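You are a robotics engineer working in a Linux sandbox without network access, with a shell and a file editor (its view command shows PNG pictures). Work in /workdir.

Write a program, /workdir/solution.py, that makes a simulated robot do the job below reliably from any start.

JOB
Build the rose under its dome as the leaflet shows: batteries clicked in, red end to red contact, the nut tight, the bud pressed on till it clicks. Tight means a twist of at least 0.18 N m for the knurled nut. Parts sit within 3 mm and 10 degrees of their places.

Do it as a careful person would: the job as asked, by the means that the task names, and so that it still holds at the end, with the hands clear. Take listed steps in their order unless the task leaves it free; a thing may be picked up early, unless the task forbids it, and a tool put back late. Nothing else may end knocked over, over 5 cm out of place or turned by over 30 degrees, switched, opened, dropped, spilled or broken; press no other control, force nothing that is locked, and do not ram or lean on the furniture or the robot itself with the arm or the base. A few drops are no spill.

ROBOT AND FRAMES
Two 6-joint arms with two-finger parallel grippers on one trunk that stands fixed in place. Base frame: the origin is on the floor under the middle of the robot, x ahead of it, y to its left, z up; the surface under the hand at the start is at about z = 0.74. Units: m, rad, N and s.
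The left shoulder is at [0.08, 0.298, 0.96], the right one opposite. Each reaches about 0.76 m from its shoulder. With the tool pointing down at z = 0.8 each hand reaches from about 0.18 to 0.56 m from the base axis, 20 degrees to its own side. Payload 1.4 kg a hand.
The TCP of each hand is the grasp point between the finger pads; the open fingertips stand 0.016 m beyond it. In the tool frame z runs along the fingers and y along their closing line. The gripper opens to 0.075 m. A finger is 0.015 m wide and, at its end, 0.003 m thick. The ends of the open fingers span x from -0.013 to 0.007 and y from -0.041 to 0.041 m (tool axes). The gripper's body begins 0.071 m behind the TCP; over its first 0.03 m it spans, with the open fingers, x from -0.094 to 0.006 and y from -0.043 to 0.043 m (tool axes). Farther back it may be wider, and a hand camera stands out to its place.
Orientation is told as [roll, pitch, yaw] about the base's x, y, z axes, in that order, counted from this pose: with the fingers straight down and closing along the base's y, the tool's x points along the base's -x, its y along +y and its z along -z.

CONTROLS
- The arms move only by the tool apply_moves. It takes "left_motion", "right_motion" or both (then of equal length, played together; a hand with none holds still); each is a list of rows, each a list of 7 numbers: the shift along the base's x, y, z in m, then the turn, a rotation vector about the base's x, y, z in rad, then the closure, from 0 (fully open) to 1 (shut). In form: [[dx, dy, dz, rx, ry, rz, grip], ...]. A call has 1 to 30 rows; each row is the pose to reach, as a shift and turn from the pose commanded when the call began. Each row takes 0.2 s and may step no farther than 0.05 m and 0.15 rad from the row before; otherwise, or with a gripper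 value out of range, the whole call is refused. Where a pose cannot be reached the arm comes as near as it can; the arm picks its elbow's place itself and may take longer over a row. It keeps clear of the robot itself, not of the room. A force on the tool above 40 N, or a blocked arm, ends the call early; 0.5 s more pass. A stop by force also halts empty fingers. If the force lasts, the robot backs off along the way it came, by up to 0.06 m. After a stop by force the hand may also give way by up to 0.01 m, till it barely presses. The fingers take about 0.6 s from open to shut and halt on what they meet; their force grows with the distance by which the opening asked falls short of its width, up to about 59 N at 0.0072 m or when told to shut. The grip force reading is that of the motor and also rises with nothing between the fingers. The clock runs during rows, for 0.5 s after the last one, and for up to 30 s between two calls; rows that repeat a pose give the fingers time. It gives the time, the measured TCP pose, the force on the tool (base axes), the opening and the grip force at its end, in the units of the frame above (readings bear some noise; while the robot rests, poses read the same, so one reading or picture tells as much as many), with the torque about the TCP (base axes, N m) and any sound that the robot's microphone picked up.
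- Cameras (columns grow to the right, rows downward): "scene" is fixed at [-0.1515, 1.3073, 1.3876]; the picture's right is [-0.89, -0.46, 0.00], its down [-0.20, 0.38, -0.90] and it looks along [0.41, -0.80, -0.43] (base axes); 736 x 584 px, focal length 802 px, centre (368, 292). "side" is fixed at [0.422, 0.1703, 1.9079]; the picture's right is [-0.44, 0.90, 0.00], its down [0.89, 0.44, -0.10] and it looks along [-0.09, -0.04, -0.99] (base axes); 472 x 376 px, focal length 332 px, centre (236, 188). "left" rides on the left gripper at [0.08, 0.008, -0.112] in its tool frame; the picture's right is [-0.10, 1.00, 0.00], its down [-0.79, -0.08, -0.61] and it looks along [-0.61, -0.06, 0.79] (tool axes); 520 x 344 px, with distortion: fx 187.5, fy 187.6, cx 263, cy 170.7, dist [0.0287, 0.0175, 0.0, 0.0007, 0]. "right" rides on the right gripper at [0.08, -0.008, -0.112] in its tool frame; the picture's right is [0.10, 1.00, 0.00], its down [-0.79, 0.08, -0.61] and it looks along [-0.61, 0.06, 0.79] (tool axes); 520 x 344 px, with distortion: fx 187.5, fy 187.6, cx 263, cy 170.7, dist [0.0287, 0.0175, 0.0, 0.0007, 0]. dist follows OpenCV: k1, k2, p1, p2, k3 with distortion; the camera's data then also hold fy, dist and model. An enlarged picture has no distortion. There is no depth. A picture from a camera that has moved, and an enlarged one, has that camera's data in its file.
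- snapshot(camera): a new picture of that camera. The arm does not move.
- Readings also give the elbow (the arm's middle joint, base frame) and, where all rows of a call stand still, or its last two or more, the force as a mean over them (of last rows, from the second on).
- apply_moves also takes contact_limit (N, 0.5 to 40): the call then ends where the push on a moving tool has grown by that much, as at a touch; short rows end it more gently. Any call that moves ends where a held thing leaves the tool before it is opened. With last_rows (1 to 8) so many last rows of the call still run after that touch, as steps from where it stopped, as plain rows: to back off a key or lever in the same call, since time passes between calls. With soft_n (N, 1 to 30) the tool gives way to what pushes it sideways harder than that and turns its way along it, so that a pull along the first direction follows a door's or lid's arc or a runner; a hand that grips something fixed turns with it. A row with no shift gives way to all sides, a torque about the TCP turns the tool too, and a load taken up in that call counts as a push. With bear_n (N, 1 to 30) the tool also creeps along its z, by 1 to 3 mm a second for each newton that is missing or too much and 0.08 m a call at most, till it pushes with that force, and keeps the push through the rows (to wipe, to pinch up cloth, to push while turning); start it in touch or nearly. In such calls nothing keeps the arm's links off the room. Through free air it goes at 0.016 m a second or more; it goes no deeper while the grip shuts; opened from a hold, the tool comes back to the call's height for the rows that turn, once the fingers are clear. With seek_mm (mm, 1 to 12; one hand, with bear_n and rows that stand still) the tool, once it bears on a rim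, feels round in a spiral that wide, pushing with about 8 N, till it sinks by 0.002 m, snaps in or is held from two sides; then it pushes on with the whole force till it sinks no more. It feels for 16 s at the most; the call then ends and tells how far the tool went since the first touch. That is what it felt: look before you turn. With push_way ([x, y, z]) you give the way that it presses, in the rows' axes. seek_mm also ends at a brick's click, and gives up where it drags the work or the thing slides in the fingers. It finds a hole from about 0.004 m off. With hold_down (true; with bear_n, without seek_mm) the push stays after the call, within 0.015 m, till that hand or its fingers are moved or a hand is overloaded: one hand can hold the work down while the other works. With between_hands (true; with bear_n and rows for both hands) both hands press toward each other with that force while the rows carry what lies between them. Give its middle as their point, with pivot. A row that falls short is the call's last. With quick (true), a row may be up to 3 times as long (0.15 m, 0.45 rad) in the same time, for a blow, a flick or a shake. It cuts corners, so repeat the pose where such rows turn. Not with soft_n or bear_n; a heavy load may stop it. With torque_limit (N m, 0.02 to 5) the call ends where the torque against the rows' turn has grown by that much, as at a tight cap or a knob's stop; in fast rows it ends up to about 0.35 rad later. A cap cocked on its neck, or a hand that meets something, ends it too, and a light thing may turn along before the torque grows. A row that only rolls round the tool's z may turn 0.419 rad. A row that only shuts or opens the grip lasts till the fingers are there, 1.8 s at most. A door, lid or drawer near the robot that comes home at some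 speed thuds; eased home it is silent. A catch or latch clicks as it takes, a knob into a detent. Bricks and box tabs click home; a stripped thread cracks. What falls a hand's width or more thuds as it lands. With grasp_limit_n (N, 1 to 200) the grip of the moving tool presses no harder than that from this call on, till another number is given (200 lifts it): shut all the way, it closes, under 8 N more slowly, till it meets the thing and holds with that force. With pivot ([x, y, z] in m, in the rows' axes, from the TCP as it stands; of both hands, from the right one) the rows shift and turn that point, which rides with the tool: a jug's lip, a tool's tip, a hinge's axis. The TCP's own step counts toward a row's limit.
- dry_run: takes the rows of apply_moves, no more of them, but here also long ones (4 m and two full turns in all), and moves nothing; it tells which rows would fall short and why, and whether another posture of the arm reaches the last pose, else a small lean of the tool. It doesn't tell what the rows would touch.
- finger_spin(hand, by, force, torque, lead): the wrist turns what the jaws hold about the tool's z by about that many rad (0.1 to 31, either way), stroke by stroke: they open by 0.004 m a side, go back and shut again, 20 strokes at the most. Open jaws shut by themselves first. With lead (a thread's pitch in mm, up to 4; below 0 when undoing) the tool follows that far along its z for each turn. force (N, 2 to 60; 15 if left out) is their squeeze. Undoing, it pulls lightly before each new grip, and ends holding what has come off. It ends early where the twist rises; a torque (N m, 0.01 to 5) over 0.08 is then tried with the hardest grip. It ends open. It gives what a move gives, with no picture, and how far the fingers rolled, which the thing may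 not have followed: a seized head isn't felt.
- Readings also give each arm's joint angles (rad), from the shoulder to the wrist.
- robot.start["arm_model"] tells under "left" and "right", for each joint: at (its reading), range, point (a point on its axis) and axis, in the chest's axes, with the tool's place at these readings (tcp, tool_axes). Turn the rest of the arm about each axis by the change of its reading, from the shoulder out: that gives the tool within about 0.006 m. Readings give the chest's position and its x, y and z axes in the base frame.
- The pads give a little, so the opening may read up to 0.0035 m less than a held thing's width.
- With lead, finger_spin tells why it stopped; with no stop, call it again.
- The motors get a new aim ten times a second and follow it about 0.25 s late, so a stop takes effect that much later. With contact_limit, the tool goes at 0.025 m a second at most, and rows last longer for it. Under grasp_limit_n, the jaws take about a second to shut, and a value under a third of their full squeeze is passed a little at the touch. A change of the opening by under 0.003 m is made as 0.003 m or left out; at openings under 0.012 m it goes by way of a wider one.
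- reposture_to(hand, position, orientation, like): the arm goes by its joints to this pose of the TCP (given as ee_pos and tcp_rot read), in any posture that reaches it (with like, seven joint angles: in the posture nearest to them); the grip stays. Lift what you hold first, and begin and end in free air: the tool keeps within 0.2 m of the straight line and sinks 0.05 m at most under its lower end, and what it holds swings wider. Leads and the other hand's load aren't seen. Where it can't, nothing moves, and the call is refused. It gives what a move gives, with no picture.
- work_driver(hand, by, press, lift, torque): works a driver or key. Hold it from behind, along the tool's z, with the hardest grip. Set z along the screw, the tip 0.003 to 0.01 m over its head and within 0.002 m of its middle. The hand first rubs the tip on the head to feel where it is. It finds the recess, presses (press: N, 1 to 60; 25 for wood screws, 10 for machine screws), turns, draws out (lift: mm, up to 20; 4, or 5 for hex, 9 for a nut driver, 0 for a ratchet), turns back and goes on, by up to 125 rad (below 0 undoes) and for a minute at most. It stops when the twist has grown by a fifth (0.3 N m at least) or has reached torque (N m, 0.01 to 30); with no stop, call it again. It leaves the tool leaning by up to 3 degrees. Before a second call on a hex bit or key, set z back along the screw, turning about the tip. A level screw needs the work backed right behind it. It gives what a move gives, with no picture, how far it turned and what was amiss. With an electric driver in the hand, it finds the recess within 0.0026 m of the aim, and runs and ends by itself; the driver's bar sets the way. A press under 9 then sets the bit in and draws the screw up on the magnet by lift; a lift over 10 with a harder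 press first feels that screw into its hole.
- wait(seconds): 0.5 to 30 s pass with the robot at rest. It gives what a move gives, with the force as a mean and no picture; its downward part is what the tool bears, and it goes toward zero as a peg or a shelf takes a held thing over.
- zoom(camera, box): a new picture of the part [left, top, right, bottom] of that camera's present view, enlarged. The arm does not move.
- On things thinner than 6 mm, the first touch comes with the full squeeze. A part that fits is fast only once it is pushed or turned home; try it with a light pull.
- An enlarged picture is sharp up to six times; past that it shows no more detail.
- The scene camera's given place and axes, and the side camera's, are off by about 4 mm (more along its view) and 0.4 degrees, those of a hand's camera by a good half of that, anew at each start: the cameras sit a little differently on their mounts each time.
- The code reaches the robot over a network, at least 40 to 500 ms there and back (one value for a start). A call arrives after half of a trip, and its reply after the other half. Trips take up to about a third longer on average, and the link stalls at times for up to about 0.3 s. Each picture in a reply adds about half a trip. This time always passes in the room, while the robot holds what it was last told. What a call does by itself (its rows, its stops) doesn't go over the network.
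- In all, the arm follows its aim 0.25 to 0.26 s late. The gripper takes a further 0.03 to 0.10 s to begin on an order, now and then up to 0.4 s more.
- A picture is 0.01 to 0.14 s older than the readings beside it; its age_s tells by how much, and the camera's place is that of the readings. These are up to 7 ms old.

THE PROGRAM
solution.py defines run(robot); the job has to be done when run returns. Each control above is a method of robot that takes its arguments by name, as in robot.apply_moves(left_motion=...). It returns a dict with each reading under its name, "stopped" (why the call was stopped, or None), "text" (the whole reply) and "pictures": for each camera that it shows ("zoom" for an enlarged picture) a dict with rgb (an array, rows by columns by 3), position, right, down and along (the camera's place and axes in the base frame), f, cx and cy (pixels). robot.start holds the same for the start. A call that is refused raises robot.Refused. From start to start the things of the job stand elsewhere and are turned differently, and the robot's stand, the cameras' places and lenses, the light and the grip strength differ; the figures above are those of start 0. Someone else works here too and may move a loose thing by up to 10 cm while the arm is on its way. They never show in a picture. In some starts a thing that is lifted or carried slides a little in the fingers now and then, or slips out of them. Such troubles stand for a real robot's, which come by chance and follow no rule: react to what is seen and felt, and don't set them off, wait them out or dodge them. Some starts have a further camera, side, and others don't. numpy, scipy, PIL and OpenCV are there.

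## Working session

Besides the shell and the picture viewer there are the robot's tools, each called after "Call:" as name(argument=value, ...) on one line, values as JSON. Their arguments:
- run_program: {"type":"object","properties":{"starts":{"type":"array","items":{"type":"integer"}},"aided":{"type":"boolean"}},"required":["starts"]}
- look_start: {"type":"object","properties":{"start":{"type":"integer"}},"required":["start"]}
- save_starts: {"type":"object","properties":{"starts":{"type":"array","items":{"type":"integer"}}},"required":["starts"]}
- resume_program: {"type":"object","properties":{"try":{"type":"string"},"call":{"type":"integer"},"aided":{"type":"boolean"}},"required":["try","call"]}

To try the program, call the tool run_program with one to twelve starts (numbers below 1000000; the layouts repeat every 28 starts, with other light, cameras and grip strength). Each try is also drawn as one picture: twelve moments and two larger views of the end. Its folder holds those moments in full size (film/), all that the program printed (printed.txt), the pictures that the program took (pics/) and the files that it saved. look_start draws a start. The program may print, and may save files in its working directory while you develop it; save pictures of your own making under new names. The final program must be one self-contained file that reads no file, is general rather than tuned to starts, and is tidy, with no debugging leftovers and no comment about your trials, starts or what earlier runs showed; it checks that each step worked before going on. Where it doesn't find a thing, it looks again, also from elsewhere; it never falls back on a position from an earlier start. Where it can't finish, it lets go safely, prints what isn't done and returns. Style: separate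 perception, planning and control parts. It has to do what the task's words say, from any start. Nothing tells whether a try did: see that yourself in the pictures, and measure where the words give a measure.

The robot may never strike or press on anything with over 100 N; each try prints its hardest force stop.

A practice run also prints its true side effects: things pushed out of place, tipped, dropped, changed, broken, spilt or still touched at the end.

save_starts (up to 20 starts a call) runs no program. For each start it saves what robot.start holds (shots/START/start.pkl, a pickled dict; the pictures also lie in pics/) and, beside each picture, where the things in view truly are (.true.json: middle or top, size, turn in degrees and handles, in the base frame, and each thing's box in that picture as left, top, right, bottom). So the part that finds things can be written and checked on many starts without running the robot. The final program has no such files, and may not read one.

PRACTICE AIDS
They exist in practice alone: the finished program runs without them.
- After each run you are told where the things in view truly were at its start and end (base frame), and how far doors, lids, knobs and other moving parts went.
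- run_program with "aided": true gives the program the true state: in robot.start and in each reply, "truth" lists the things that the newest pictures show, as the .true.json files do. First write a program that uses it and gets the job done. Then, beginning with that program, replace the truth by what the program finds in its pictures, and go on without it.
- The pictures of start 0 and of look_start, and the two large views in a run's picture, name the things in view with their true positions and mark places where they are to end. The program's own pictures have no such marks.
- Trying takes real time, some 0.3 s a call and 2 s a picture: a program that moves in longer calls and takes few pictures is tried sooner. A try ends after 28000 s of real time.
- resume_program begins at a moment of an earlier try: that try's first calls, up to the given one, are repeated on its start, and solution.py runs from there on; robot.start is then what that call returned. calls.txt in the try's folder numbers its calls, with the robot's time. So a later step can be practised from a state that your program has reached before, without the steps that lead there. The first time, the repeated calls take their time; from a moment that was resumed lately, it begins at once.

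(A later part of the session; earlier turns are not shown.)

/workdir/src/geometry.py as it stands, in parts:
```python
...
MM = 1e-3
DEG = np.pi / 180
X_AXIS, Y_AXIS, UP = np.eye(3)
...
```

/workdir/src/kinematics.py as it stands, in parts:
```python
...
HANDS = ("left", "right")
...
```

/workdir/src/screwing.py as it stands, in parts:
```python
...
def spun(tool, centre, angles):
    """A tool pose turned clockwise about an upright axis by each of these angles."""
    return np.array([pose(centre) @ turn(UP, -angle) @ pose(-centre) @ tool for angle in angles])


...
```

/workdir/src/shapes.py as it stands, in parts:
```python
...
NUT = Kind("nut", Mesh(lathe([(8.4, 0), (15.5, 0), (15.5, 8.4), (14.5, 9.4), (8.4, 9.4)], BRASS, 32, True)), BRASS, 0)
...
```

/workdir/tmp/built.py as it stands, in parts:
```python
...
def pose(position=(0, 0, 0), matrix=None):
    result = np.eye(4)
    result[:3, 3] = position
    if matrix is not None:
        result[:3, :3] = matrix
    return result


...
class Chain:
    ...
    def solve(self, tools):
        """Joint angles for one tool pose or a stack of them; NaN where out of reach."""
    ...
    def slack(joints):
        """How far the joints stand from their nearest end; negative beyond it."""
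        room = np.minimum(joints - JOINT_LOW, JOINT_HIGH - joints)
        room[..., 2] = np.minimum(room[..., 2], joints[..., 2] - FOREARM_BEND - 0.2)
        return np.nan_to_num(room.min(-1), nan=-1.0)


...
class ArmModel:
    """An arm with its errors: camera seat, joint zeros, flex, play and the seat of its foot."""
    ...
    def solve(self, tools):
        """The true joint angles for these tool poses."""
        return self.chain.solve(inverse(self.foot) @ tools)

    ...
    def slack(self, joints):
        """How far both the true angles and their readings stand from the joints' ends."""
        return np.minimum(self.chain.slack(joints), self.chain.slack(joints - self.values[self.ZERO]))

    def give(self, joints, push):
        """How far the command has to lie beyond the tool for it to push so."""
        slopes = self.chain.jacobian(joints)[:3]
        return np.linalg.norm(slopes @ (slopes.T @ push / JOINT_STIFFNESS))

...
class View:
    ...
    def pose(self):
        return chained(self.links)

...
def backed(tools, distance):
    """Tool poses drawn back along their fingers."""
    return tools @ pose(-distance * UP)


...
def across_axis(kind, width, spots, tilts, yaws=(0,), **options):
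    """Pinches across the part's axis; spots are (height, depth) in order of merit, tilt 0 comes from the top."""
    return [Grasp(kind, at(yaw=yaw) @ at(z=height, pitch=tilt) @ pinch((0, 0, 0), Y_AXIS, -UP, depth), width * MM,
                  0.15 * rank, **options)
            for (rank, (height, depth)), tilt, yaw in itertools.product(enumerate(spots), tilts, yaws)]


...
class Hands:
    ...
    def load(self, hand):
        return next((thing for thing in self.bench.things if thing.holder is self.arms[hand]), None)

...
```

```bash
cd /workdir; cat dev/harness.py | head -80; ls shots | head -40 | tr '\n' ' '; cat src/grasps.py | sed -n 1,120p
```

```text
"""dev: record and replay"""
import sys; sys.path.insert(0,'/workdir/src')
import pickle,time,os,glob,cv2,traceback
import numpy as np
np.set_printoptions(precision=4,suppress=True,linewidth=200)
import copyreg,shapes,colours
copyreg.pickle(shapes.Kind,lambda k:k.name.upper().replace(' ','_'))
copyreg.pickle(colours.Palette,lambda p:(colours.Palette,(p.tint,)))
def strip(r): return {k:({c:{a:b for a,b in p.items() if a!='rgb'} for c,p in v.items()} if k=='pictures' else v) for k,v in r.items()}
class Recorder:
    def __init__(s,robot,first=0):
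        s.r=robot; s.start=robot.start; s.Refused=robot.Refused; s.n=first; s.t=0; s.f=open('replies.pkl','wb'); pickle.dump((first,'start',{},strip(robot.start)),s.f)
    def __getattr__(s,name):
        if name.startswith('__'): raise AttributeError(name)
        def call(**kw):
            try: r=getattr(s.r,name)(**kw)
            except s.Refused as e:
                s.n+=1; pickle.dump((s.n,name,kw,{'refused':str(e)}),s.f); s.f.flush(); raise
            s.n+=1; s.t=r.get('t',s.t); pickle.dump((s.n,name,kw,strip(r)),s.f); s.f.flush(); return r
        return call
def records(run):
    out=[]
    with open(f'{run}/replies.pkl','rb') as f:
        while True:
            try: out.append(pickle.load(f))
            except EOFError: return out
def path_of(run): return run if run.startswith('/') else sorted(glob.glob(f'/workdir/runs/{run}*'))[-1]
def picture_files(run,log):
    calls=[n for n,name,kw,r in log[1:] if r.get('pictures')]
    files=sorted((f for f in glob.glob(run+'/pics/*.png') if not os.path.basename(f).startswith('000_')),key=lambda f:int(os.path.basename(f).split('_')[0]))
    if len(files)!=len(calls): print('pictures',len(files),'calls',len(calls))
    return dict(zip(calls[::-1],files[::-1]))
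class End(BaseException): pass
class Replay:
    class Refused(Exception): pass
    def __init__(s,run,after=None):
        s.t=0; s.run=path_of(run); s.log=records(s.run); s.files=picture_files(s.run,s.log); s.i=0 if after is None else after-s.log[0][0]; s.n=s.log[s.i][0]; s.start=s.full(s.log[s.i]); s.base=s.log[0][0]
    def full(s,rec):
        n,name,kw,r=rec
        for c,p in (r.get('pictures') or {}).items():
            f=s.files.get(n,f'{s.run}/pics/000_{c}.png')
            if os.path.exists(f): r={**r,'pictures':{**r['pictures'],c:{**p,'rgb':cv2.imread(f)[:,:,::-1].copy()}}}
        return r
    def __getattr__(s,name):
        if name.startswith('__'): raise AttributeError(name)
        def call(**kw):
            s.i+=1
            if s.i>=len(s.log): raise End('end of record')
            rec=s.log[s.i]; s.n=rec[0]
            if rec[1]!=name or rec[2].get('camera')!=kw.get('camera'): raise End(f'call {rec[0]}: recorded {rec[1]} {rec[2].get("camera")}, asked {name} {kw.get("camera")}')
            if 'refused' in rec[3]: raise s.Refused(rec[3]['refused'])
            return s.full(rec)
        return call
0 1 10 11 12 13 14 15 16 17 18 19 2 20 21 22 23 24 25 26 27 3 4 5 6 7 8 9 from functools import lru_cache
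import itertools
import cv2
import numpy as np
from geometry import *
from shapes import *
from robotshape import *
from collision import *

# ----------------------------------------------------------------------------
# Ways to hold each kind of part.
# ----------------------------------------------------------------------------
STANDOFF = 0.045
TIP = np.array([0.9 * MM, 0, FINGERTIP])


def backed(tools, distance):
    """Tool poses drawn back along their fingers."""
    return tools @ pose(-distance * UP)


class Grasp:
    """A tool pose in the part's frame; settled is where it is once the part has swivelled into line with the pads."""

    def __init__(self, kind, transform, width, cost=0.0, settled=None, gaps=(7, 4.5, 2.8), places=True, passes=False):
        self.kind, self.pose, self.width, self.cost = kind, transform, width, cost
        self.settled = transform if settled is None else settled
        self.places, self.passes = places, passes
        self.openings = [min(width + 2 * gap * MM, FULL_OPENING) for gap in gaps]

    @lru_cache(4096)
    def fits(self, opening):
        """Whether the fingers get round the part at this opening, and shut on it where they should."""
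        if not opening:
            return True
        part = own_surface(self.kind)
        coming = moved(np.array([backed(self.pose, back) for back in (0, 0.01, 0.025)]), hand_balls(round(opening, 3)))
        shut = moved(self.settled, hand_balls(round(self.width + 3 * MM, 3)))
        return part.room(coming, 2 * MM).min() > 1.5 * MM and part.room(shut, 2 * MM) > 0.6 * MM


@lru_cache
def own_surface(kind):
    return Obstacles([surface(kind.mesh, np.eye(4))])


def pinch(centre, closing, approach, depth):
    """The tool pose with the fingertips this many millimetres beyond a point."""
    return pose(np.asarray(centre) * MM, frame(approach, closing)) @ at(0.45 * depth - 0.9, 0, depth - FINGERTIP / MM)


def on_pad(across, along):
    """Whether places, counted from the middle of a finger's end, lie on its face."""
    return (across < 5.3 * MM) & (across > 0.9 * along - 5.3 * MM) & (along <= 0)


def squared_up(kind, tool):
    """The tool pose near this one at which the fingers shut furthest on a thin part, and the width between them."""
    slopes = np.stack(np.meshgrid(*[np.linspace(-0.4, 0.4, 33)] * 2), -1).reshape(-1, 2)
    for _ in range(2):
        points = apply(inverse(tool), kind.mesh.scatter(MM)[0]) - TIP
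        points = points[on_pad(points[:, 0], points[:, 2])]
        middle = points.mean(0)
        sides = points[:, 1] - slopes @ (points - middle)[:, [0, 2]].T
        highs, lows = (sides + 0.05 * points[:, 2]).max(1), (sides - 0.05 * points[:, 2]).min(1)
        best = (highs - lows).argmin()
        centre = TIP + (middle[0], (highs + lows)[best] / 2, middle[2])
        tool = tool @ pose(centre, rotation([-slopes[best, 1], 0, slopes[best, 0]])) @ pose(-centre * (1, 0, 1))
    return tool, (highs - lows)[best]


def across_axis(kind, width, spots, tilts, yaws=(0,), **options):
    """Pinches across the part's axis; spots are (height, depth) in order of merit, tilt 0 comes from the top."""
    return [Grasp(kind, at(yaw=yaw) @ at(z=height, pitch=tilt) @ pinch((0, 0, 0), Y_AXIS, -UP, depth), width * MM,
                  0.15 * rank, **options)
            for (rank, (height, depth)), tilt, yaw in itertools.product(enumerate(spots), tilts, yaws)]


def tab_pinches():
    """A petal is light and swivels into line when its tab is pinched askew."""
    grasps = []
    for straight in across_axis(PETAL, 4, [(-6, 4), (-6, 2.2)], range(-180, 180, 15), (0, 180)):
        for twist, roll in itertools.product(range(-30, 31, 15), (-18, 0, 18)):
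            askew = at(z=13) @ at(yaw=twist, roll=roll) @ at(z=-13)
            grasps.append(Grasp(PETAL, straight.pose @ askew, 4 * MM, straight.cost + (twist / 35) ** 2 + (roll / 25) ** 2,
                                straight.pose, (8, 5.5, 3.5), places=False))
    return grasps


def edge_pinches():
    """Across a petal's whole width."""
    edge = petal_wall(0.7, 1.0)
    straight = [Grasp(PETAL, at(edge[0], 0, edge[2]) @ at(yaw=yaw, pitch=tilt) @ pinch((0, 0, 0), Y_AXIS, -UP, depth),
                      44 * MM, 1.2 + 0.2 * (depth < 4), places=False)
                for yaw in (0, 180) for tilt in range(-180, 180, 15) for depth in (5, 2.5)]
    return straight


def wall_pinches():
    grasps = []
    for up, across, slant, side in itertools.product((0.75, 0.86), (0, -0.35, 0.35, -0.65, 0.65), range(-80, 81, 20), (1, -1)):
        centre, higher, beside = petal_wall(np.array([0, 0.01, 0]) + up, np.array([0, 0, 0.01]) + across)
        normal = unit(np.cross(beside - centre, higher - centre))
        approach = rotation(normal * slant * DEG) @ (np.cross(normal, np.cross(normal, UP)))
        tool, width = squared_up(PETAL, pinch(centre, side * normal, approach, 4))
        if width < 4.5 * MM:
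            grasps.append(Grasp(PETAL, tool, width + 0.5 * MM, 100 * width + 0.3 * (slant / 80) ** 2, gaps=(6, 4), passes=True))
    return grasps


def blade_pinches():
    slope = at(35, 0, 20, pitch=-10)
    pinches = [squared_up(LEAF, slope @ at(yaw=yaw) @ pinch((0, 0, 0), side * UP, -X_AXIS, 3))
               for yaw in range(-100, 101, 20) for side in (1, -1)]
    return [Grasp(LEAF, tool, width + 0.5 * MM, 0.5 + 100 * width, passes=True) for tool, width in pinches]


def presses(kind):
    """Holds for pressing a part home, counted from its top: the bud is pinched, else the shut fingertips are set on it."""
    if kind is BUD:
```

```bash
cd /workdir; cat src/planner.py
```

```text
from functools import lru_cache
import cv2
import numpy as np
from scipy.spatial.transform import Rotation
from geometry import *
from kinematics import *
from shapes import *
from collision import *
from grasps import *
from bench import *

# ----------------------------------------------------------------------------
# Choosing hands and grasps: straight to the seat, by way of the other hand, or by way of the table.
# ----------------------------------------------------------------------------
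PARKED = np.array([-0.4, -0.55, 1.6, 1.3, np.pi / 2, 0])
LIFT = 0.035
SCANT = 0.03
HANDOVER_COST, STAGING_COST = 2.5, 4.0
OTHER = {"left": "right", "right": "left"}
MEETINGS = np.array([pose(place, matrix) for place in [(0.36, 0, 0.88), (0.42, 0.1, 0.88), (0.42, -0.1, 0.88), (0.4, 0, 0.97)]
                     for matrix in Rotation.random(1200, 0).as_matrix()])

ATTITUDES = np.array([pose(matrix=matrix) for matrix in Rotation.random(120000, 1).as_matrix() if matrix[2, 2] < -0.2])


def strain(model, tools, slack=0.06):
    """How awkward each tool pose is for the arm; endless if it leaves the joints less than this slack."""
    joints = model.solve(tools)
    room = np.minimum(joints - JOINT_LOW, JOINT_HIGH - joints)
    room[..., 2] = np.minimum(room[..., 2], joints[..., 2] - FOREARM_BEND - 0.2)
    cost = 5 * (np.clip(0.4 - room, 0, None) ** 2).sum(-1) + 0.7 * (1 + tools[..., 2, 2])
    return np.where(model.slack(joints) > slack, cost, np.inf)


def alike(poses, other, distance, angle):
    """Which of these poses lie within this distance and angle of another."""
    return ((np.linalg.norm(poses[..., :3, 3] - other[:3, 3], axis=-1) < distance)
            & ((poses[..., :3, :3] * other[:3, :3]).sum((-1, -2)) > 1 + 2 * np.cos(angle)))


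def cheapest(entries):
    """The best result among (lower bound, function) entries; each function gives something with a cost, or None."""
    best = None
    for bound, settle in sorted(entries, key=lambda entry: entry[0]):
        if bound >= (best.cost - 0.03 if best else np.inf):
            break
        result = settle()
        if result and (best is None or result.cost < best.cost):
            best = result
    return best


def lowest(bounds, settle, most):
    """As cheapest, for an array of bounds and a function of their index."""
    order = np.argsort(bounds, axis=None)[:most]
    return cheapest((bounds.flat[flat], lambda flat=flat: settle(*np.unravel_index(flat, bounds.shape))) for flat in order)


class Move:
    """A hand's pose at a part, with the opening on the way in or out, and the height at which it lets go.

    If it has a shift, the hand drags the part by that.
    """

    shift = None

    def __init__(self, hand, grasp, part, opening, cost, release=0.0):
        self.hand, self.grasp, self.part, self.opening, self.cost, self.release = hand, grasp, part, opening, cost, release

    @property
    def tool(self):
        return self.part @ self.grasp.pose

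    def dearer(self, extra):
        return Move(self.hand, self.grasp, self.part, self.opening, self.cost + extra, self.release)


class Choices:
    """The costs of these grasps on a part at any of these poses; bounds are by reach alone.

    The more slack is asked of the joints, the more room is asked round the hand.
    """

    def __init__(self, model, obstacles, parts, grasps, slack):
        self.model, self.obstacles, self.parts, self.grasps, self.slack = model, obstacles, parts, grasps, slack
        self.margin = 1.2 * MM if slack > SCANT else 0.0
        self.known = {}

    def reach(self, *ways):
        return np.max([strain(self.model, tools, self.slack) for tools in ways], 0)

    def tightness(self, tools, width):
        """The cost of the least clearance at these poses."""
        balls = arm_balls(self.model, self.model.solve(np.array(tools)), width)
        room = table_room(balls).min() + 0.5 * MM
        for posture in balls:
            if not room > self.margin:
                return np.inf
            room = min(room, self.obstacles.room(posture, 4 * MM))
        return 0.2 * (4 - room / MM) if room > self.margin else np.inf

    def best(self, index):
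        if index not in self.known:
            self.known[index] = cheapest(
                (bounds.min(), lambda rank=rank, bounds=bounds: lowest(bounds, lambda turn: self.settle(index, turn, rank), 6))
                for rank, bounds in enumerate(self.bounds[index].reshape(len(self.parts), -1).T))
        return self.known[index]

    @property
    def least(self):
        return self.bounds.reshape(len(self.grasps), -1).min(1)


def tips_over_table(tools, widths):
    """Whether the fingers and the palm stay over the table, for tool poses by grasp."""
    corners = np.vstack([finger_rings(0)[[0, 2, -1]].reshape(-1, 3) * MM, [(0.093, 0.013, -0.1), (0.007, 0.02, -0.062)]])
    heights = (tools[..., 2, [0, 2]] @ corners[:, [0, 2]].T - abs(tools[..., 2, 1:2]) * (corners[:, 1] + widths[:, None, None] / 2))
    return heights.min(-1) + tools[..., 2, 3] > TABLE_HEIGHT + 0.9 * MM


class Picks(Choices):
    def __init__(self, model, obstacles, parts, grasps, slack):
        super().__init__(model, obstacles, parts, grasps, slack)
        tools = parts @ np.array([grasp.pose for grasp in grasps])[:, None]
        self.bounds = self.reach(tools, backed(tools, STANDOFF), shifted(tools, LIFT * UP / 2))
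        self.bounds += np.array([grasp.cost + 1.5 * (grasp.passes and grasp.kind is not BUD) for grasp in grasps])[:, None]
        self.bounds[~tips_over_table(tools, np.array([grasp.openings[-1] for grasp in grasps]))] = np.inf

    def settle(self, index, turn, _):
        grasp, moves = self.grasps[index], []
        tool = self.parts[turn] @ grasp.pose
        shut = self.tightness([tool, shifted(tool, LIFT * UP / 2)], grasp.width + 2 * MM)
        for rank, opening in enumerate(grasp.openings if shut < np.inf else ()):
            if grasp.fits(opening):
                cost = max(shut, self.tightness([backed(tool, back) for back in (0, 0.015, STANDOFF)], opening)) + 0.25 * rank
                moves.append(Move(self.model.hand, grasp, self.parts[turn], opening, self.bounds[index, turn] + cost))
                if cost <= shut + 0.25 * (rank + 1):
                    break
        return min((move for move in moves if move.cost < np.inf), key=lambda move: move.cost, default=None)


class Places(Choices):
    """The part comes straight down from the entry height and is let go at one of the release heights, each dearer by early."""

    def __init__(self, model, obstacles, parts, grasps, slack, entry, releases, early=0.3):
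        super().__init__(model, obstacles, parts, grasps, slack)
        self.entry, self.releases = entry, releases
        tools = parts @ np.array([grasp.settled for grasp in grasps])[:, None]
        top = self.reach(shifted(tools, entry * UP)) / 2
        lowered = [shifted(tools, release * UP) for release in releases]
        self.bounds = np.stack([np.maximum(top, self.reach(low, backed(low, 0.03))) + early * rank
                                for rank, low in enumerate(lowered)], -1)
        self.bounds[~tips_over_table(tools, np.array([grasp.width for grasp in grasps])) & (releases[-1] < 5 * MM)] = np.inf

    def settle(self, index, turn, rank):
        grasp, release = self.grasps[index], self.releases[rank]
        tool = shifted(self.parts[turn] @ grasp.settled, release * UP)
        way, opening = [backed(tool, back) for back in (0, 0.012, 0.03)], grasp.width + 7 * MM
        cost = self.tightness(way, opening)
        if cost > 0.1:
            opening = grasp.width + 3 * MM
            cost = self.tightness(way, opening) + 0.1
        if cost < np.inf:
            cost = max(cost, self.tightness([shifted(tool, share * (self.entry - release) * UP) for share in (0.1, 0.4, 1)],
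                                            grasp.width))
        cost += self.bounds[index, turn, rank]
        return Move(self.model.hand, grasp, self.parts[turn], opening, cost, release) if cost < np.inf else None


@lru_cache(64)
def hand_surface(width):
    return Obstacles([hand_balls(width)[:, :3]])


class Planner:
    """Plans for one part and one step, on the bench as it is now."""

    def __init__(self, models, bench, thing, step):
        self.models, self.bench, self.thing, self.kind, self.step = models, bench, thing, thing.kind, step
        self.shapes = [other.shape for other in bench.things if other is not thing]
        self.obstacles = {hand: Obstacles.of(self.shapes, arm_balls(models[OTHER[hand]], PARKED, 0.04, fine=False)[:, :3])
                          for hand in HANDS}
        self.grasps = grasps_of(self.kind)
        self.seats = bench.of(BASE)[0].pose @ step.seat @ self.kind.turns
        self.places = {hand: self.seating(hand, self.grasps, 0.1) for hand in HANDS}
        self.handovers = {}

    def seating(self, hand, grasps, slack):
        step = self.step
        places = Places(self.models[hand], self.obstacles[hand], self.seats, grasps, slack, step.entry, step.releases,
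                        1.2 if step.clicks else 0.3)
        places.bounds[[not grasp.places for grasp in grasps]] = np.inf
        return places

    def seat(self, hand, held):
        """How this hand puts the part that it holds in its seat, or None."""
        return self.seating(hand, [held], SCANT).best(0)

    def meeting(self, giver, held, taken):
        """The part's pose at which the two hands can both hold it."""
        taker = OTHER[giver]
        giving, taking = MEETINGS @ held.settled, MEETINGS @ taken.pose
        bounds = strain(self.models[giver], giving) + strain(self.models[taker], taking)
        bounds += (strain(self.models[giver], backed(giving, 0.03)) + strain(self.models[taker], backed(taking, STANDOFF))) / 9

        def settle(index):
            balls = [arm_balls(self.models[hand], self.models[hand].solve(tool), 0.02, fine=False)
                     for hand, tool in ((giver, giving[index]), (taker, backed(taking[index], STANDOFF)))]
            room = min(self.obstacles[giver].room(balls[0]), self.obstacles[taker].room(balls[1]), *map(table_room, balls),
                       Obstacles([balls[0][:, :3]]).room(balls[1]))
            return Move(taker, taken, MEETINGS[index], taken.openings[0], bounds[index] / 2) if room > 0.02 else None

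        return lowest(bounds, settle, 25)

    def taking(self, giver, held, bounds, sequel, most):
        """The best grasp by which the other hand takes the part over; the sequel gives what it then does."""

        def settle(index):
            taken = self.grasps[index]
            between_hands = inverse(held.settled) @ taken.pose
            coming = moved(np.array([backed(between_hands, back) for back in (0, 0.02)]), hand_balls(round(taken.openings[0], 3)))
            room = hand_surface(round(held.width + 4 * MM, 3)).room(coming, 0.02).min()
            after = room > 6 * MM and taken.fits(taken.openings[0]) and sequel(index)
            meeting = after and self.meeting(giver, held, taken)
            return meeting and meeting.dearer(after.cost + taken.cost + 30 * (0.02 - room))

        return lowest(bounds + [grasp.cost + 0.4 for grasp in self.grasps], settle, most)

    def handover(self, giver, held):
        """How the other hand takes the part over so that it can seat it, or None."""
        places, key = self.places[OTHER[giver]], (giver, held.settled.tobytes())
        if key not in self.handovers:
            bounds = np.where([grasp.passes or held.passes for grasp in self.grasps], places.least, np.inf)
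            self.handovers[key] = self.taking(giver, held, bounds, places.best, 60)
        return self.handovers[key]

    def turn_over(self, giver, held):
        """As handover, by any grasp, or by one from which the part can be handed back for seating."""
        places = self.places[OTHER[giver]]
        return (self.taking(giver, held, places.least, places.best, 600)
                or self.taking(giver, held, np.where([grasp.passes for grasp in self.grasps], 4.0, np.inf),
                               lambda index: self.handover(OTHER[giver], self.grasps[index]), 20))

    def onward(self, hand):
        """For each grasp, a lower bound of what it costs to seat the part straight away, and by the other hand."""
        passing = self.places[OTHER[hand]].least[[grasp.passes for grasp in self.grasps]].min(initial=np.inf)
        return self.places[hand].least, np.array([np.inf if grasp.passes else HANDOVER_COST + 1 + passing
                                                  for grasp in self.grasps])

    def picks(self, hand, parts, grasps):
        """The choices of picking the part up; those like one that has failed are dearer."""
        picks = Picks(self.models[hand], self.obstacles[hand], parts, grasps, 0.05)
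        for failed in self.thing.failures:
            picks.bounds += 0.8 * alike(parts @ np.array([grasp.pose for grasp in grasps])[:, None], failed, 0.01, 0.4)
        return picks

    def pick(self, part, staging=True):
        """The best way to pick the part up from this pose, with all that follows counted in, or None."""
        entries = []
        for hand in HANDS:
            picks = self.picks(hand, part @ self.kind.turns, self.grasps)
            direct, passed = self.onward(hand)
            ways = [(direct, lambda index, hand=hand: self.places[hand].best(index), 0),
                    (passed, lambda index, hand=hand: self.handover(hand, self.grasps[index]), HANDOVER_COST)]
            if staging:
                extra = STAGING_COST * (1 + len(self.thing.stages)) + 2 * HANDOVER_COST * (self.kind is PETAL)
                ways.append((self.put_down_bounds(hand) + extra, None, extra))
            for bounds, sequel, extra in ways:
                def settle(index, picks=picks, sequel=sequel, extra=extra, bounds=bounds):
                    move = picks.best(index)
                    if move and not sequel:
                        return move.dearer(bounds[index])
                    after = move and sequel(index)
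                    return after and move.dearer(after.cost + extra)

                totals = picks.least + bounds
                entries += [(totals[index], lambda index=index, settle=settle: settle(index))
                            for index in np.argsort(totals)[:120] if totals[index] < np.inf]
        return cheapest(entries)

    def attitudes(self, hand, part, most):
        """Some orientations in which the fingertips get to the part's near side, with the palm over the table."""
        model, middle = self.models[hand], apply(part, self.kind.mesh.middle)
        tools = pose(middle + 0.016 * unit((model.chain.foot - middle) * (1, 1, 0)) + 3 * MM * UP) @ ATTITUDES @ pose(-TIP)
        tools = tools[strain(model, tools, 0.05) < np.inf]
        return tools[apply(tools, PALM.points)[..., 2].min(-1) > TABLE_HEIGHT + 2 * MM][:most, :3, :3]

    def snatch(self, part):
        """The best makeshift way to pick the part up from this pose, or None."""
        moves = []
        for hand in HANDS:
            grasps = snatches(self.kind, part, self.attitudes(hand, part, 700))
            if grasps:
                picks = self.picks(hand, part[None], grasps)
                moves.append(lowest(picks.least, picks.best, 400))
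        return min(filter(None, moves), key=lambda move: move.cost, default=None)

    def slides(self, part):
        """The shifts by which the part can slide over the table, those to roomy and near places first."""
        points, found = moved(part, padded(self.kind.mesh, 3 * MM, 0))[:, None], []
        middle, obstacles = apply(part, self.kind.mesh.middle), self.obstacles[HANDS[0]]
        for angle in np.arange(16) * np.pi / 8:
            allowed = (obstacles.room(points, 2 * MM) < 2 * MM).sum() + 1
            for step in range(1, 13):
                shift = 5 * MM * step * np.array([np.cos(angle), np.sin(angle), 0])
                rooms = obstacles.room(points + np.r_[shift, 0], 0.03)
                if (rooms < 2 * MM).sum() > allowed or cv2.pointPolygonTest(self.bench.corners, (middle + shift)[:2], True) < 0.04:
                    break
                stretch = min(np.linalg.norm((middle + shift - model.chain.foot)[:2]) for model in self.models.values())
                found += [(max(stretch, 0.5) - 1.5 * rooms.min() + 0.3 * np.linalg.norm(shift), shift)] * (step % 4 == 0)
        return [shift for _, shift in sorted(found, key=lambda entry: entry[0])]

    def hold_down(self, part, holds, shift):
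        """The best of each hand's holds for dragging the part by this shift, or None."""
        moves, parts = [], np.array([shifted(part, share * shift) for share in (0, 0.3, 0.6, 1)])
        for hand in filter(holds.get, HANDS):
            ways = self.picks(hand, parts, holds[hand])

            def settle(index):
                tools = parts @ ways.grasps[index].pose
                move = Move(hand, ways.grasps[index], part, 0.0, ways.bounds[index].max())
                move.cost, move.shift = move.cost + ways.tightness([*tools, backed(tools[0], STANDOFF)], 0.0), shift
                return move if move.cost < np.inf else None

            moves.append(lowest(ways.bounds.max(1), settle, 40))
        return min(filter(None, moves), key=lambda move: move.cost, default=None)

    def drag(self, part):
        """How a hand drags a flat part over the table to where it can be picked up, or None."""
        if self.kind not in (PETAL, LEAF) or apply(part, self.kind.mesh.points)[:, 2].min() > TABLE_HEIGHT + 3 * MM:
            return None
        holds = {hand: holds_down(self.kind, part, self.attitudes(hand, part, 1000)) for hand in HANDS}
        moves = (self.hold_down(part, holds, shift) for shift in self.slides(part)[:30])
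        return next((move for move in filter(None, moves)
                     if self.pick(shifted(part, move.shift)) or self.snatch(shifted(part, move.shift))), None)

    def confirm(self, move, part):
        """The same grasp on the part at this pose, if it can still be had, or None."""
        picks = Picks(self.models[move.hand], self.obstacles[move.hand], part[None], [move.grasp], SCANT)
        picks.bounds[:] = picks.reach(part[None] @ move.grasp.pose)
        return picks.best(0)

    def press(self):
        """How a hand presses the part home, with the arm as stiff as may be, or None."""
        spots, grasps, moves = pose(self.thing.top) @ COVER.turns, presses(self.kind), []
        for hand, model in self.models.items():
            ways = Places(model, self.obstacles[hand], spots, grasps, 0.06, LIFT, np.array([-MM, MM]))
            moves += [move.dearer(500 * model.give(model.solve(move.tool), UP))
                      for move in filter(None, map(ways.best, range(len(grasps))))]
        return min(moves, key=lambda move: move.cost, default=None)

    def rest_poses(self, spots):
        rests = [shifted(rest, -apply(rest, self.kind.mesh.middle) * (1, 1, 0)) for rest in self.kind.rests]
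        return np.array([pose(spot) @ at(yaw=yaw) @ rest for spot in spots for rest in rests
                         for yaw in (range(0, 360, 20) if abs(rest[2, 2]) < 0.99 else range(0, 90, 30))]).reshape(-1, 4, 4)

    def put_down_bounds(self, hand):
        """For each grasp, how well the hand could set the part down at rest before itself."""
        parts = self.rest_poses([(0.42, 0.05 * self.models[hand].chain.side, TABLE_HEIGHT)])
        parts = (parts[:, None] @ self.kind.turns[::max(1, len(self.kind.turns) // 12)]).reshape(-1, 4, 4)
        least = Places(self.models[hand], None, parts, self.grasps, 0.05, LIFT, np.array([2 * MM])).least
        return np.minimum(least, 3)

    def free_spots(self, count=10):
        """Bare places on the table, as wide apart and as roomy as may be."""
        spots = np.stack(np.meshgrid(np.arange(0.24, 0.6, 0.015), np.arange(-0.35, 0.35, 0.015), [TABLE_HEIGHT]), -1).reshape(-1, 3)
        ground = np.vstack([surface(*shape)[::3] for shape in self.shapes]) * (1, 1, 0)
        room = cKDTree(ground).query(spots * (1, 1, 0))[0]
        room = np.minimum(room, [cv2.pointPolygonTest(self.bench.corners, spot[:2], True) - 0.01 for spot in spots])
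        worth = np.minimum(room - self.kind.footprint, 0.04)
        worth = np.where(worth > 5 * MM, worth + 0.06 - 0.1 * np.linalg.norm(spots[:, :2] - (0.4, 0), axis=1), 0)
        chosen = []
        while len(chosen) < count and worth.max() > 0:
            chosen.append(spots[worth.argmax()])
            worth[np.linalg.norm(spots - chosen[-1], axis=1) < 0.06] = 0
        return chosen

    def downs(self, hand, held, parts):
        """The ways to set the held part down in these poses."""
        laid = (parts[:, None] @ self.kind.turns).reshape(-1, 4, 4)
        return Places(self.models[hand], self.obstacles[hand], laid, [held], SCANT, LIFT, np.array([2 * MM]))

    def put_away(self, hand, held, part):
        """How this hand gets rid of the part on a bare spot: at rest if it can, else as it is held; or None."""
        spots = self.free_spots()
        hanging = pose(matrix=part[:3, :3]) @ pose(-self.kind.mesh.middle)
        hanging[2, 3] -= apply(hanging, self.kind.mesh.points)[:, 2].min()
        as_held = np.array([pose(spot + rise * MM * UP) @ at(yaw=yaw) @ hanging
                            for rise in (0, 6, 15) for spot in spots for yaw in range(0, 360, 30)])
        for parts in (self.rest_poses(spots), *np.split(as_held, 3)) if spots else ():
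            downs = self.downs(hand, held, parts)
            move = lowest(downs.bounds[0, :, 0], lambda index: downs.settle(0, index, 0), 40)
            if move:
                return move
        return None

    def stage(self, hand, held):
        """How this hand sets the part down so that it can be seated from there, or None."""
        parts, turns = self.rest_poses(self.free_spots()), self.kind.turns
        if not len(parts):
            return None
        downs = self.downs(hand, held, parts)
        laid = downs.parts
        down_bounds = downs.bounds.reshape(len(parts), len(turns))
        onward = np.full(len(parts), np.inf)
        again = sum(1.5 * alike(parts, stage, 0.03, 0.8) for stage in self.thing.stages) + np.zeros(len(parts))
        for taker in HANDS:
            costs = np.minimum(*self.onward(taker)) + [grasp.cost for grasp in self.grasps]
            chosen = [index for index in np.argsort(costs)[:4000 // len(turns) ** 2 + 12] if costs[index] < np.inf]
            if chosen:
                picks = Picks(self.models[taker], None, laid, [self.grasps[index] for index in chosen], 0.15)
                costs = costs[chosen] - [self.grasps[index].cost for index in chosen]
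                onward = np.minimum(onward, (picks.bounds + costs[:, None]).min(0).reshape(len(parts), -1).min(1))

        def settle(index):
            down = lowest(down_bounds[index], lambda turn: downs.settle(0, index * len(turns) + turn, 0), 5)
            after = down and self.pick(parts[index], staging=False)
            return after and down.dearer(after.cost + again[index])

        return lowest(down_bounds.min(1) + onward + again + 0.5, settle, 12)


def hardest_first(models, bench, steps):
    """Steps whose order is free, in the order that leaves the hands most room."""
    base, order = bench.of(BASE)[0], []

    def cost(step, before):
        trial = Bench()
        trial.things = [thing for thing in bench.things if thing.kind is not step.kind or thing.holder]
        trial.things += [Thing(other.kind, base.pose @ other.seat) for other in before if other is not step]
        places = Planner(models, trial, Thing(step.kind, np.eye(4)), step).places.values()
        return min((move.cost for way in places if (move := lowest(way.least, way.best, 60))), default=np.inf)

    while len(steps) > 1:
        order.insert(0, min(steps, key=lambda step: cost(step, steps)))
        steps = [step for step in steps if step is not order[0]]
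    return steps + order
```

```bash
cd /workdir; ls shots/3 shots/3/pics; python3 -c "
import json,glob
f=sorted(glob.glob('shots/3/**/*.true.json',recursive=True))[0]; d=json.load(open(f)); print(type(d)); print(json.dumps(d)[:900])"; ls tmp/lay | head -40; cat dev/runs.txt; cat dev/sweep.sh
```

```text
shots/3:
pics
start.pkl

shots/3/pics:
000_left.json
000_left.png
000_left.true.json
000_right.json
000_right.png
000_right.true.json
000_scene.json
000_scene.png
000_scene.true.json
000_side.json
000_side.png
000_side.true.json
<class 'dict'>
{"time_s": 0.0, "things": [{"name": "dome base", "centre": [0.598, -0.074, 0.767], "size": [0.152, 0.152, 0.054], "yaw": 26.0, "tilt": 0, "foot_top_z": [0.74, 0.794], "box": [126, 177, 175, 215]}, {"name": "battery cover", "centre": [0.438, -0.398, 0.747], "size": [0.112, 0.112, 0.014], "yaw": 121.0, "tilt": 0, "foot_top_z": [0.74, 0.754], "box": [-17, 144, 16, 178]}, {"name": "rose stem", "centre": [0.538, 0.085, 0.799], "size": [0.006, 0.006, 0.112], "yaw": -90.0, "tilt": 0, "foot_top_z": [0.743, 0.855]}, {"name": "rose leaf", "centre": [0.374, 0.003, 0.745], "size": [0.057, 0.03, 0.022], "yaw": -7.0, "tilt": 24, "foot_top_z": [0.722, 0.768], "box": [139, 101, 160, 130]}, {"name": "rose leaf", "centre": [0.344, 0.051, 0.745], "size": [0.057, 0.03, 0.022], "yaw": -27.0, "tilt": 46, "foot_top_z": [0.719, 0.772], "box": [157, 84, 174, 112]}, {"name": "rose leaf", "centre": [0.439, 0.207, 
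J011_start0.pkl
J011_start1.pkl
J012_start11.pkl
J012_start14.pkl
J012_start15.pkl
J012_start3.pkl
J012_start7.pkl
J012_start8.pkl
J024_start2.pkl
J024_start4.pkl
J025_start5.pkl
J025_start6.pkl
J026_start10.pkl
J026_start9.pkl
J027_start13.pkl
J027_start16.pkl
J027_start17.pkl
J027_start18.pkl
J028_start19.pkl
J028_start20.pkl
J028_start21.pkl
J028_start22.pkl
J029_start23.pkl
J029_start24.pkl
J029_start25.pkl
J029_start26.pkl
011_start0 011_start1 024_start2 012_start3 024_start4 025_start5 025_start6 012_start7 012_start8 026_start9 026_start10 012_start11 027_start13 012_start14 012_start15 027_start16 027_start17 027_start18 028_start19 028_start20 028_start21 028_start22 029_start23 029_start24 029_start25 029_start26
#!/bin/bash
cd /workdir/dev; export OMP_NUM_THREADS=1
L="${@:-$(cat runs.txt)}"
echo $L | tr ' ' '\n' | xargs -P2 -I{} sh -c 'timeout 900 python3 fake.py {} > ../tmp/fake/{}.out 2>&1'
for r in $L; do grep -v "stands under" ../tmp/fake/$r.out | grep -v 'Not done' | uniq | tail -4 | cut -c1-120; done
```

```bash
cd /workdir; cat > dev/t.py <<'E'
from devjob import *
import json
from screwing import *
models={h:ArmModel(h) for h in HANDS}
for s in range(28):
    d=json.load(open(f'/workdir/shots/{s}/pics/000_scene.true.json'))
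    b=[t for t in d['things'] if t['name']=='dome base'][0]; c=np.array([*b['centre'][:2],0.74+0.0455])
    up=pose(c); mid=c+4.7*MM*UP; angles=np.arange(0,360,5)*DEG
    out=[]
    for tilt in (0,10,20,30,40,50):
        best=(0,0,0,'')
        for h in HANDS:
            m=models[h]
            for g in across_axis(NUT,31,[(7.5,5)],{tilt,-tilt}):
                tools=spun(up@g.pose,mid,angles); j=m.solve(tools)
                free=(m.slack(j)>0.08)&(m.slack(m.solve(backed(tools,.03)))>0.02); free=np.tile(free,2)
                L=[np.argmin(np.r_[free[f:],False])-1 for f in range(72)]; f=np.argmax(L)
                if L[f]*5>best[0]:
                    gs=[m.give(j[i%72],19*UP) for i in range(f,f+L[f]+1)]; best=(L[f]*5,min(gs),max(gs),h[0])
        out.append('%s%3d %3.0f-%3.0f'%(best[3] or '-',best[0],best[1]*1e3,best[2]*1e3))
    print('%2d'%s,c[:2],' | '.join(out))
E
cd dev; OMP_NUM_THREADS=1 python3 t.py
```

```text
 0 [0.435 0.11 ] l235  51- 71 | l240  59- 81 | l215  57- 79 | l205  57-102 | l190  63-124 | l175  71-141
 1 [ 0.536 -0.24 ] r 95  65- 83 | r225  72- 74 | r215  70- 91 | r200  71-113 | r185  77-136 | r175  85-155
 2 [ 0.461 -0.224] r230  49- 68 | r240  56- 78 | r215  54- 77 | r200  55-100 | r190  60-121 | r175  68-139
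 3 [ 0.598 -0.074] -  0   0-  0 | -  0   0-  0 | -  0   0-  0 | r 95 120-137 | r115 126-162 | r125 129-183
 4 [ 0.439 -0.213] r235  45- 65 | r245  53- 76 | r215  50- 73 | r205  51- 96 | r185  57-118 | r175  64-135
 5 [ 0.361 -0.223] r235  30- 52 | r245  39- 63 | r255  49- 71 | r200  37- 85 | r180  43-106 | r160  51-121
 6 [ 0.482 -0.109] r230  61- 79 | r220  68- 70 | r215  66- 87 | r205  67-110 | r190  73-132 | r180  80-151
 7 [0.526 0.089] l 35  80- 90 | l220  79- 81 | l190  79- 97 | l175  82-120 | l170  88-143 | l160  96-163
 8 [ 0.475 -0.146] r230  56- 75 | r220  64- 66 | r215  61- 83 | r200  63-106 | r190  68-128 | r180  75-147
 9 [ 0.546 -0.33 ] r 75  68- 84 | r225  74- 76 | r215  71- 92 | r195  73-115 | r180  79-138 | r170  87-157
10 [ 0.448 -0.207] r235  47- 67 | r240  54- 77 | r215  52- 75 | r205  53- 98 | r190  58-120 | r175  66-137
11 [ 0.465 -0.126] r235  56- 75 | r225  64- 66 | r215  61- 83 | r205  62-106 | r190  67-128 | r175  75-146
12 [ 0.518 -0.293] r230  60- 78 | r225  67- 69 | r215  65- 86 | r205  66-109 | r190  71-131 | r180  79-150
13 [ 0.476 -0.084] r235  62- 81 | r225  70- 72 | r215  67- 88 | r205  68-111 | r185  75-134 | r175  82-152
14 [ 0.465 -0.181] r235  52- 71 | r240  59- 82 | r215  57- 79 | r205  58-102 | r190  63-124 | r175  71-142
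15 [ 0.463 -0.162] r230  53- 71 | r225  61- 63 | r215  58- 80 | r205  58-103 | r190  64-125 | r175  72-143
16 [ 0.495 -0.214] r230  56- 75 | r225  64- 66 | r215  62- 83 | r205  62-106 | r190  68-128 | r180  75-147
17 [ 0.456 -0.109] r230  56- 74 | r225  63- 66 | r215  61- 82 | r200  62-105 | r190  67-128 | r180  74-146
18 [ 0.481 -0.203] r235  54- 73 | r225  62- 64 | r215  59- 81 | r205  60-104 | r195  65-126 | r175  73-144
19 [ 0.461 -0.204] r235  50- 69 | r240  57- 80 | r215  55- 77 | r205  56-100 | r190  61-122 | r175  69-140
20 [0.476 0.084] l235  62- 81 | l225  70- 72 | l215  67- 88 | l205  68-111 | l185  75-134 | l175  82-152
21 [ 0.369 -0.202] r235  33- 54 | r245  41- 64 | r255  51- 73 | r195  40- 87 | r185  45-108 | r165  53-123
22 [ 0.418 -0.209] r235  41- 62 | r240  49- 71 | r210  47- 70 | r200  48- 93 | r190  53-115 | r170  61-131
23 [0.467 0.007] l 45  76- 87 | r225  78- 81 | l200  76- 95 | l185  78-118 | l175  84-141 | l165  91-161
24 [ 0.469 -0.15 ] r230  55- 73 | r220  63- 65 | r210  60- 82 | r200  61-105 | r190  67-127 | r180  74-145
25 [ 0.458 -0.109] r230  56- 74 | r225  64- 66 | r215  61- 83 | r200  63-106 | r190  68-128 | r180  75-146
26 [ 0.512 -0.344] r230  59- 77 | r220  66- 69 | r215  64- 85 | r200  65-108 | r190  71-131 | r180  78-149
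27 [ 0.472 -0.209] r235  52- 71 | r235  59- 79 | r215  57- 79 | r205  58-102 | r195  63-124 | r175  71-142
```

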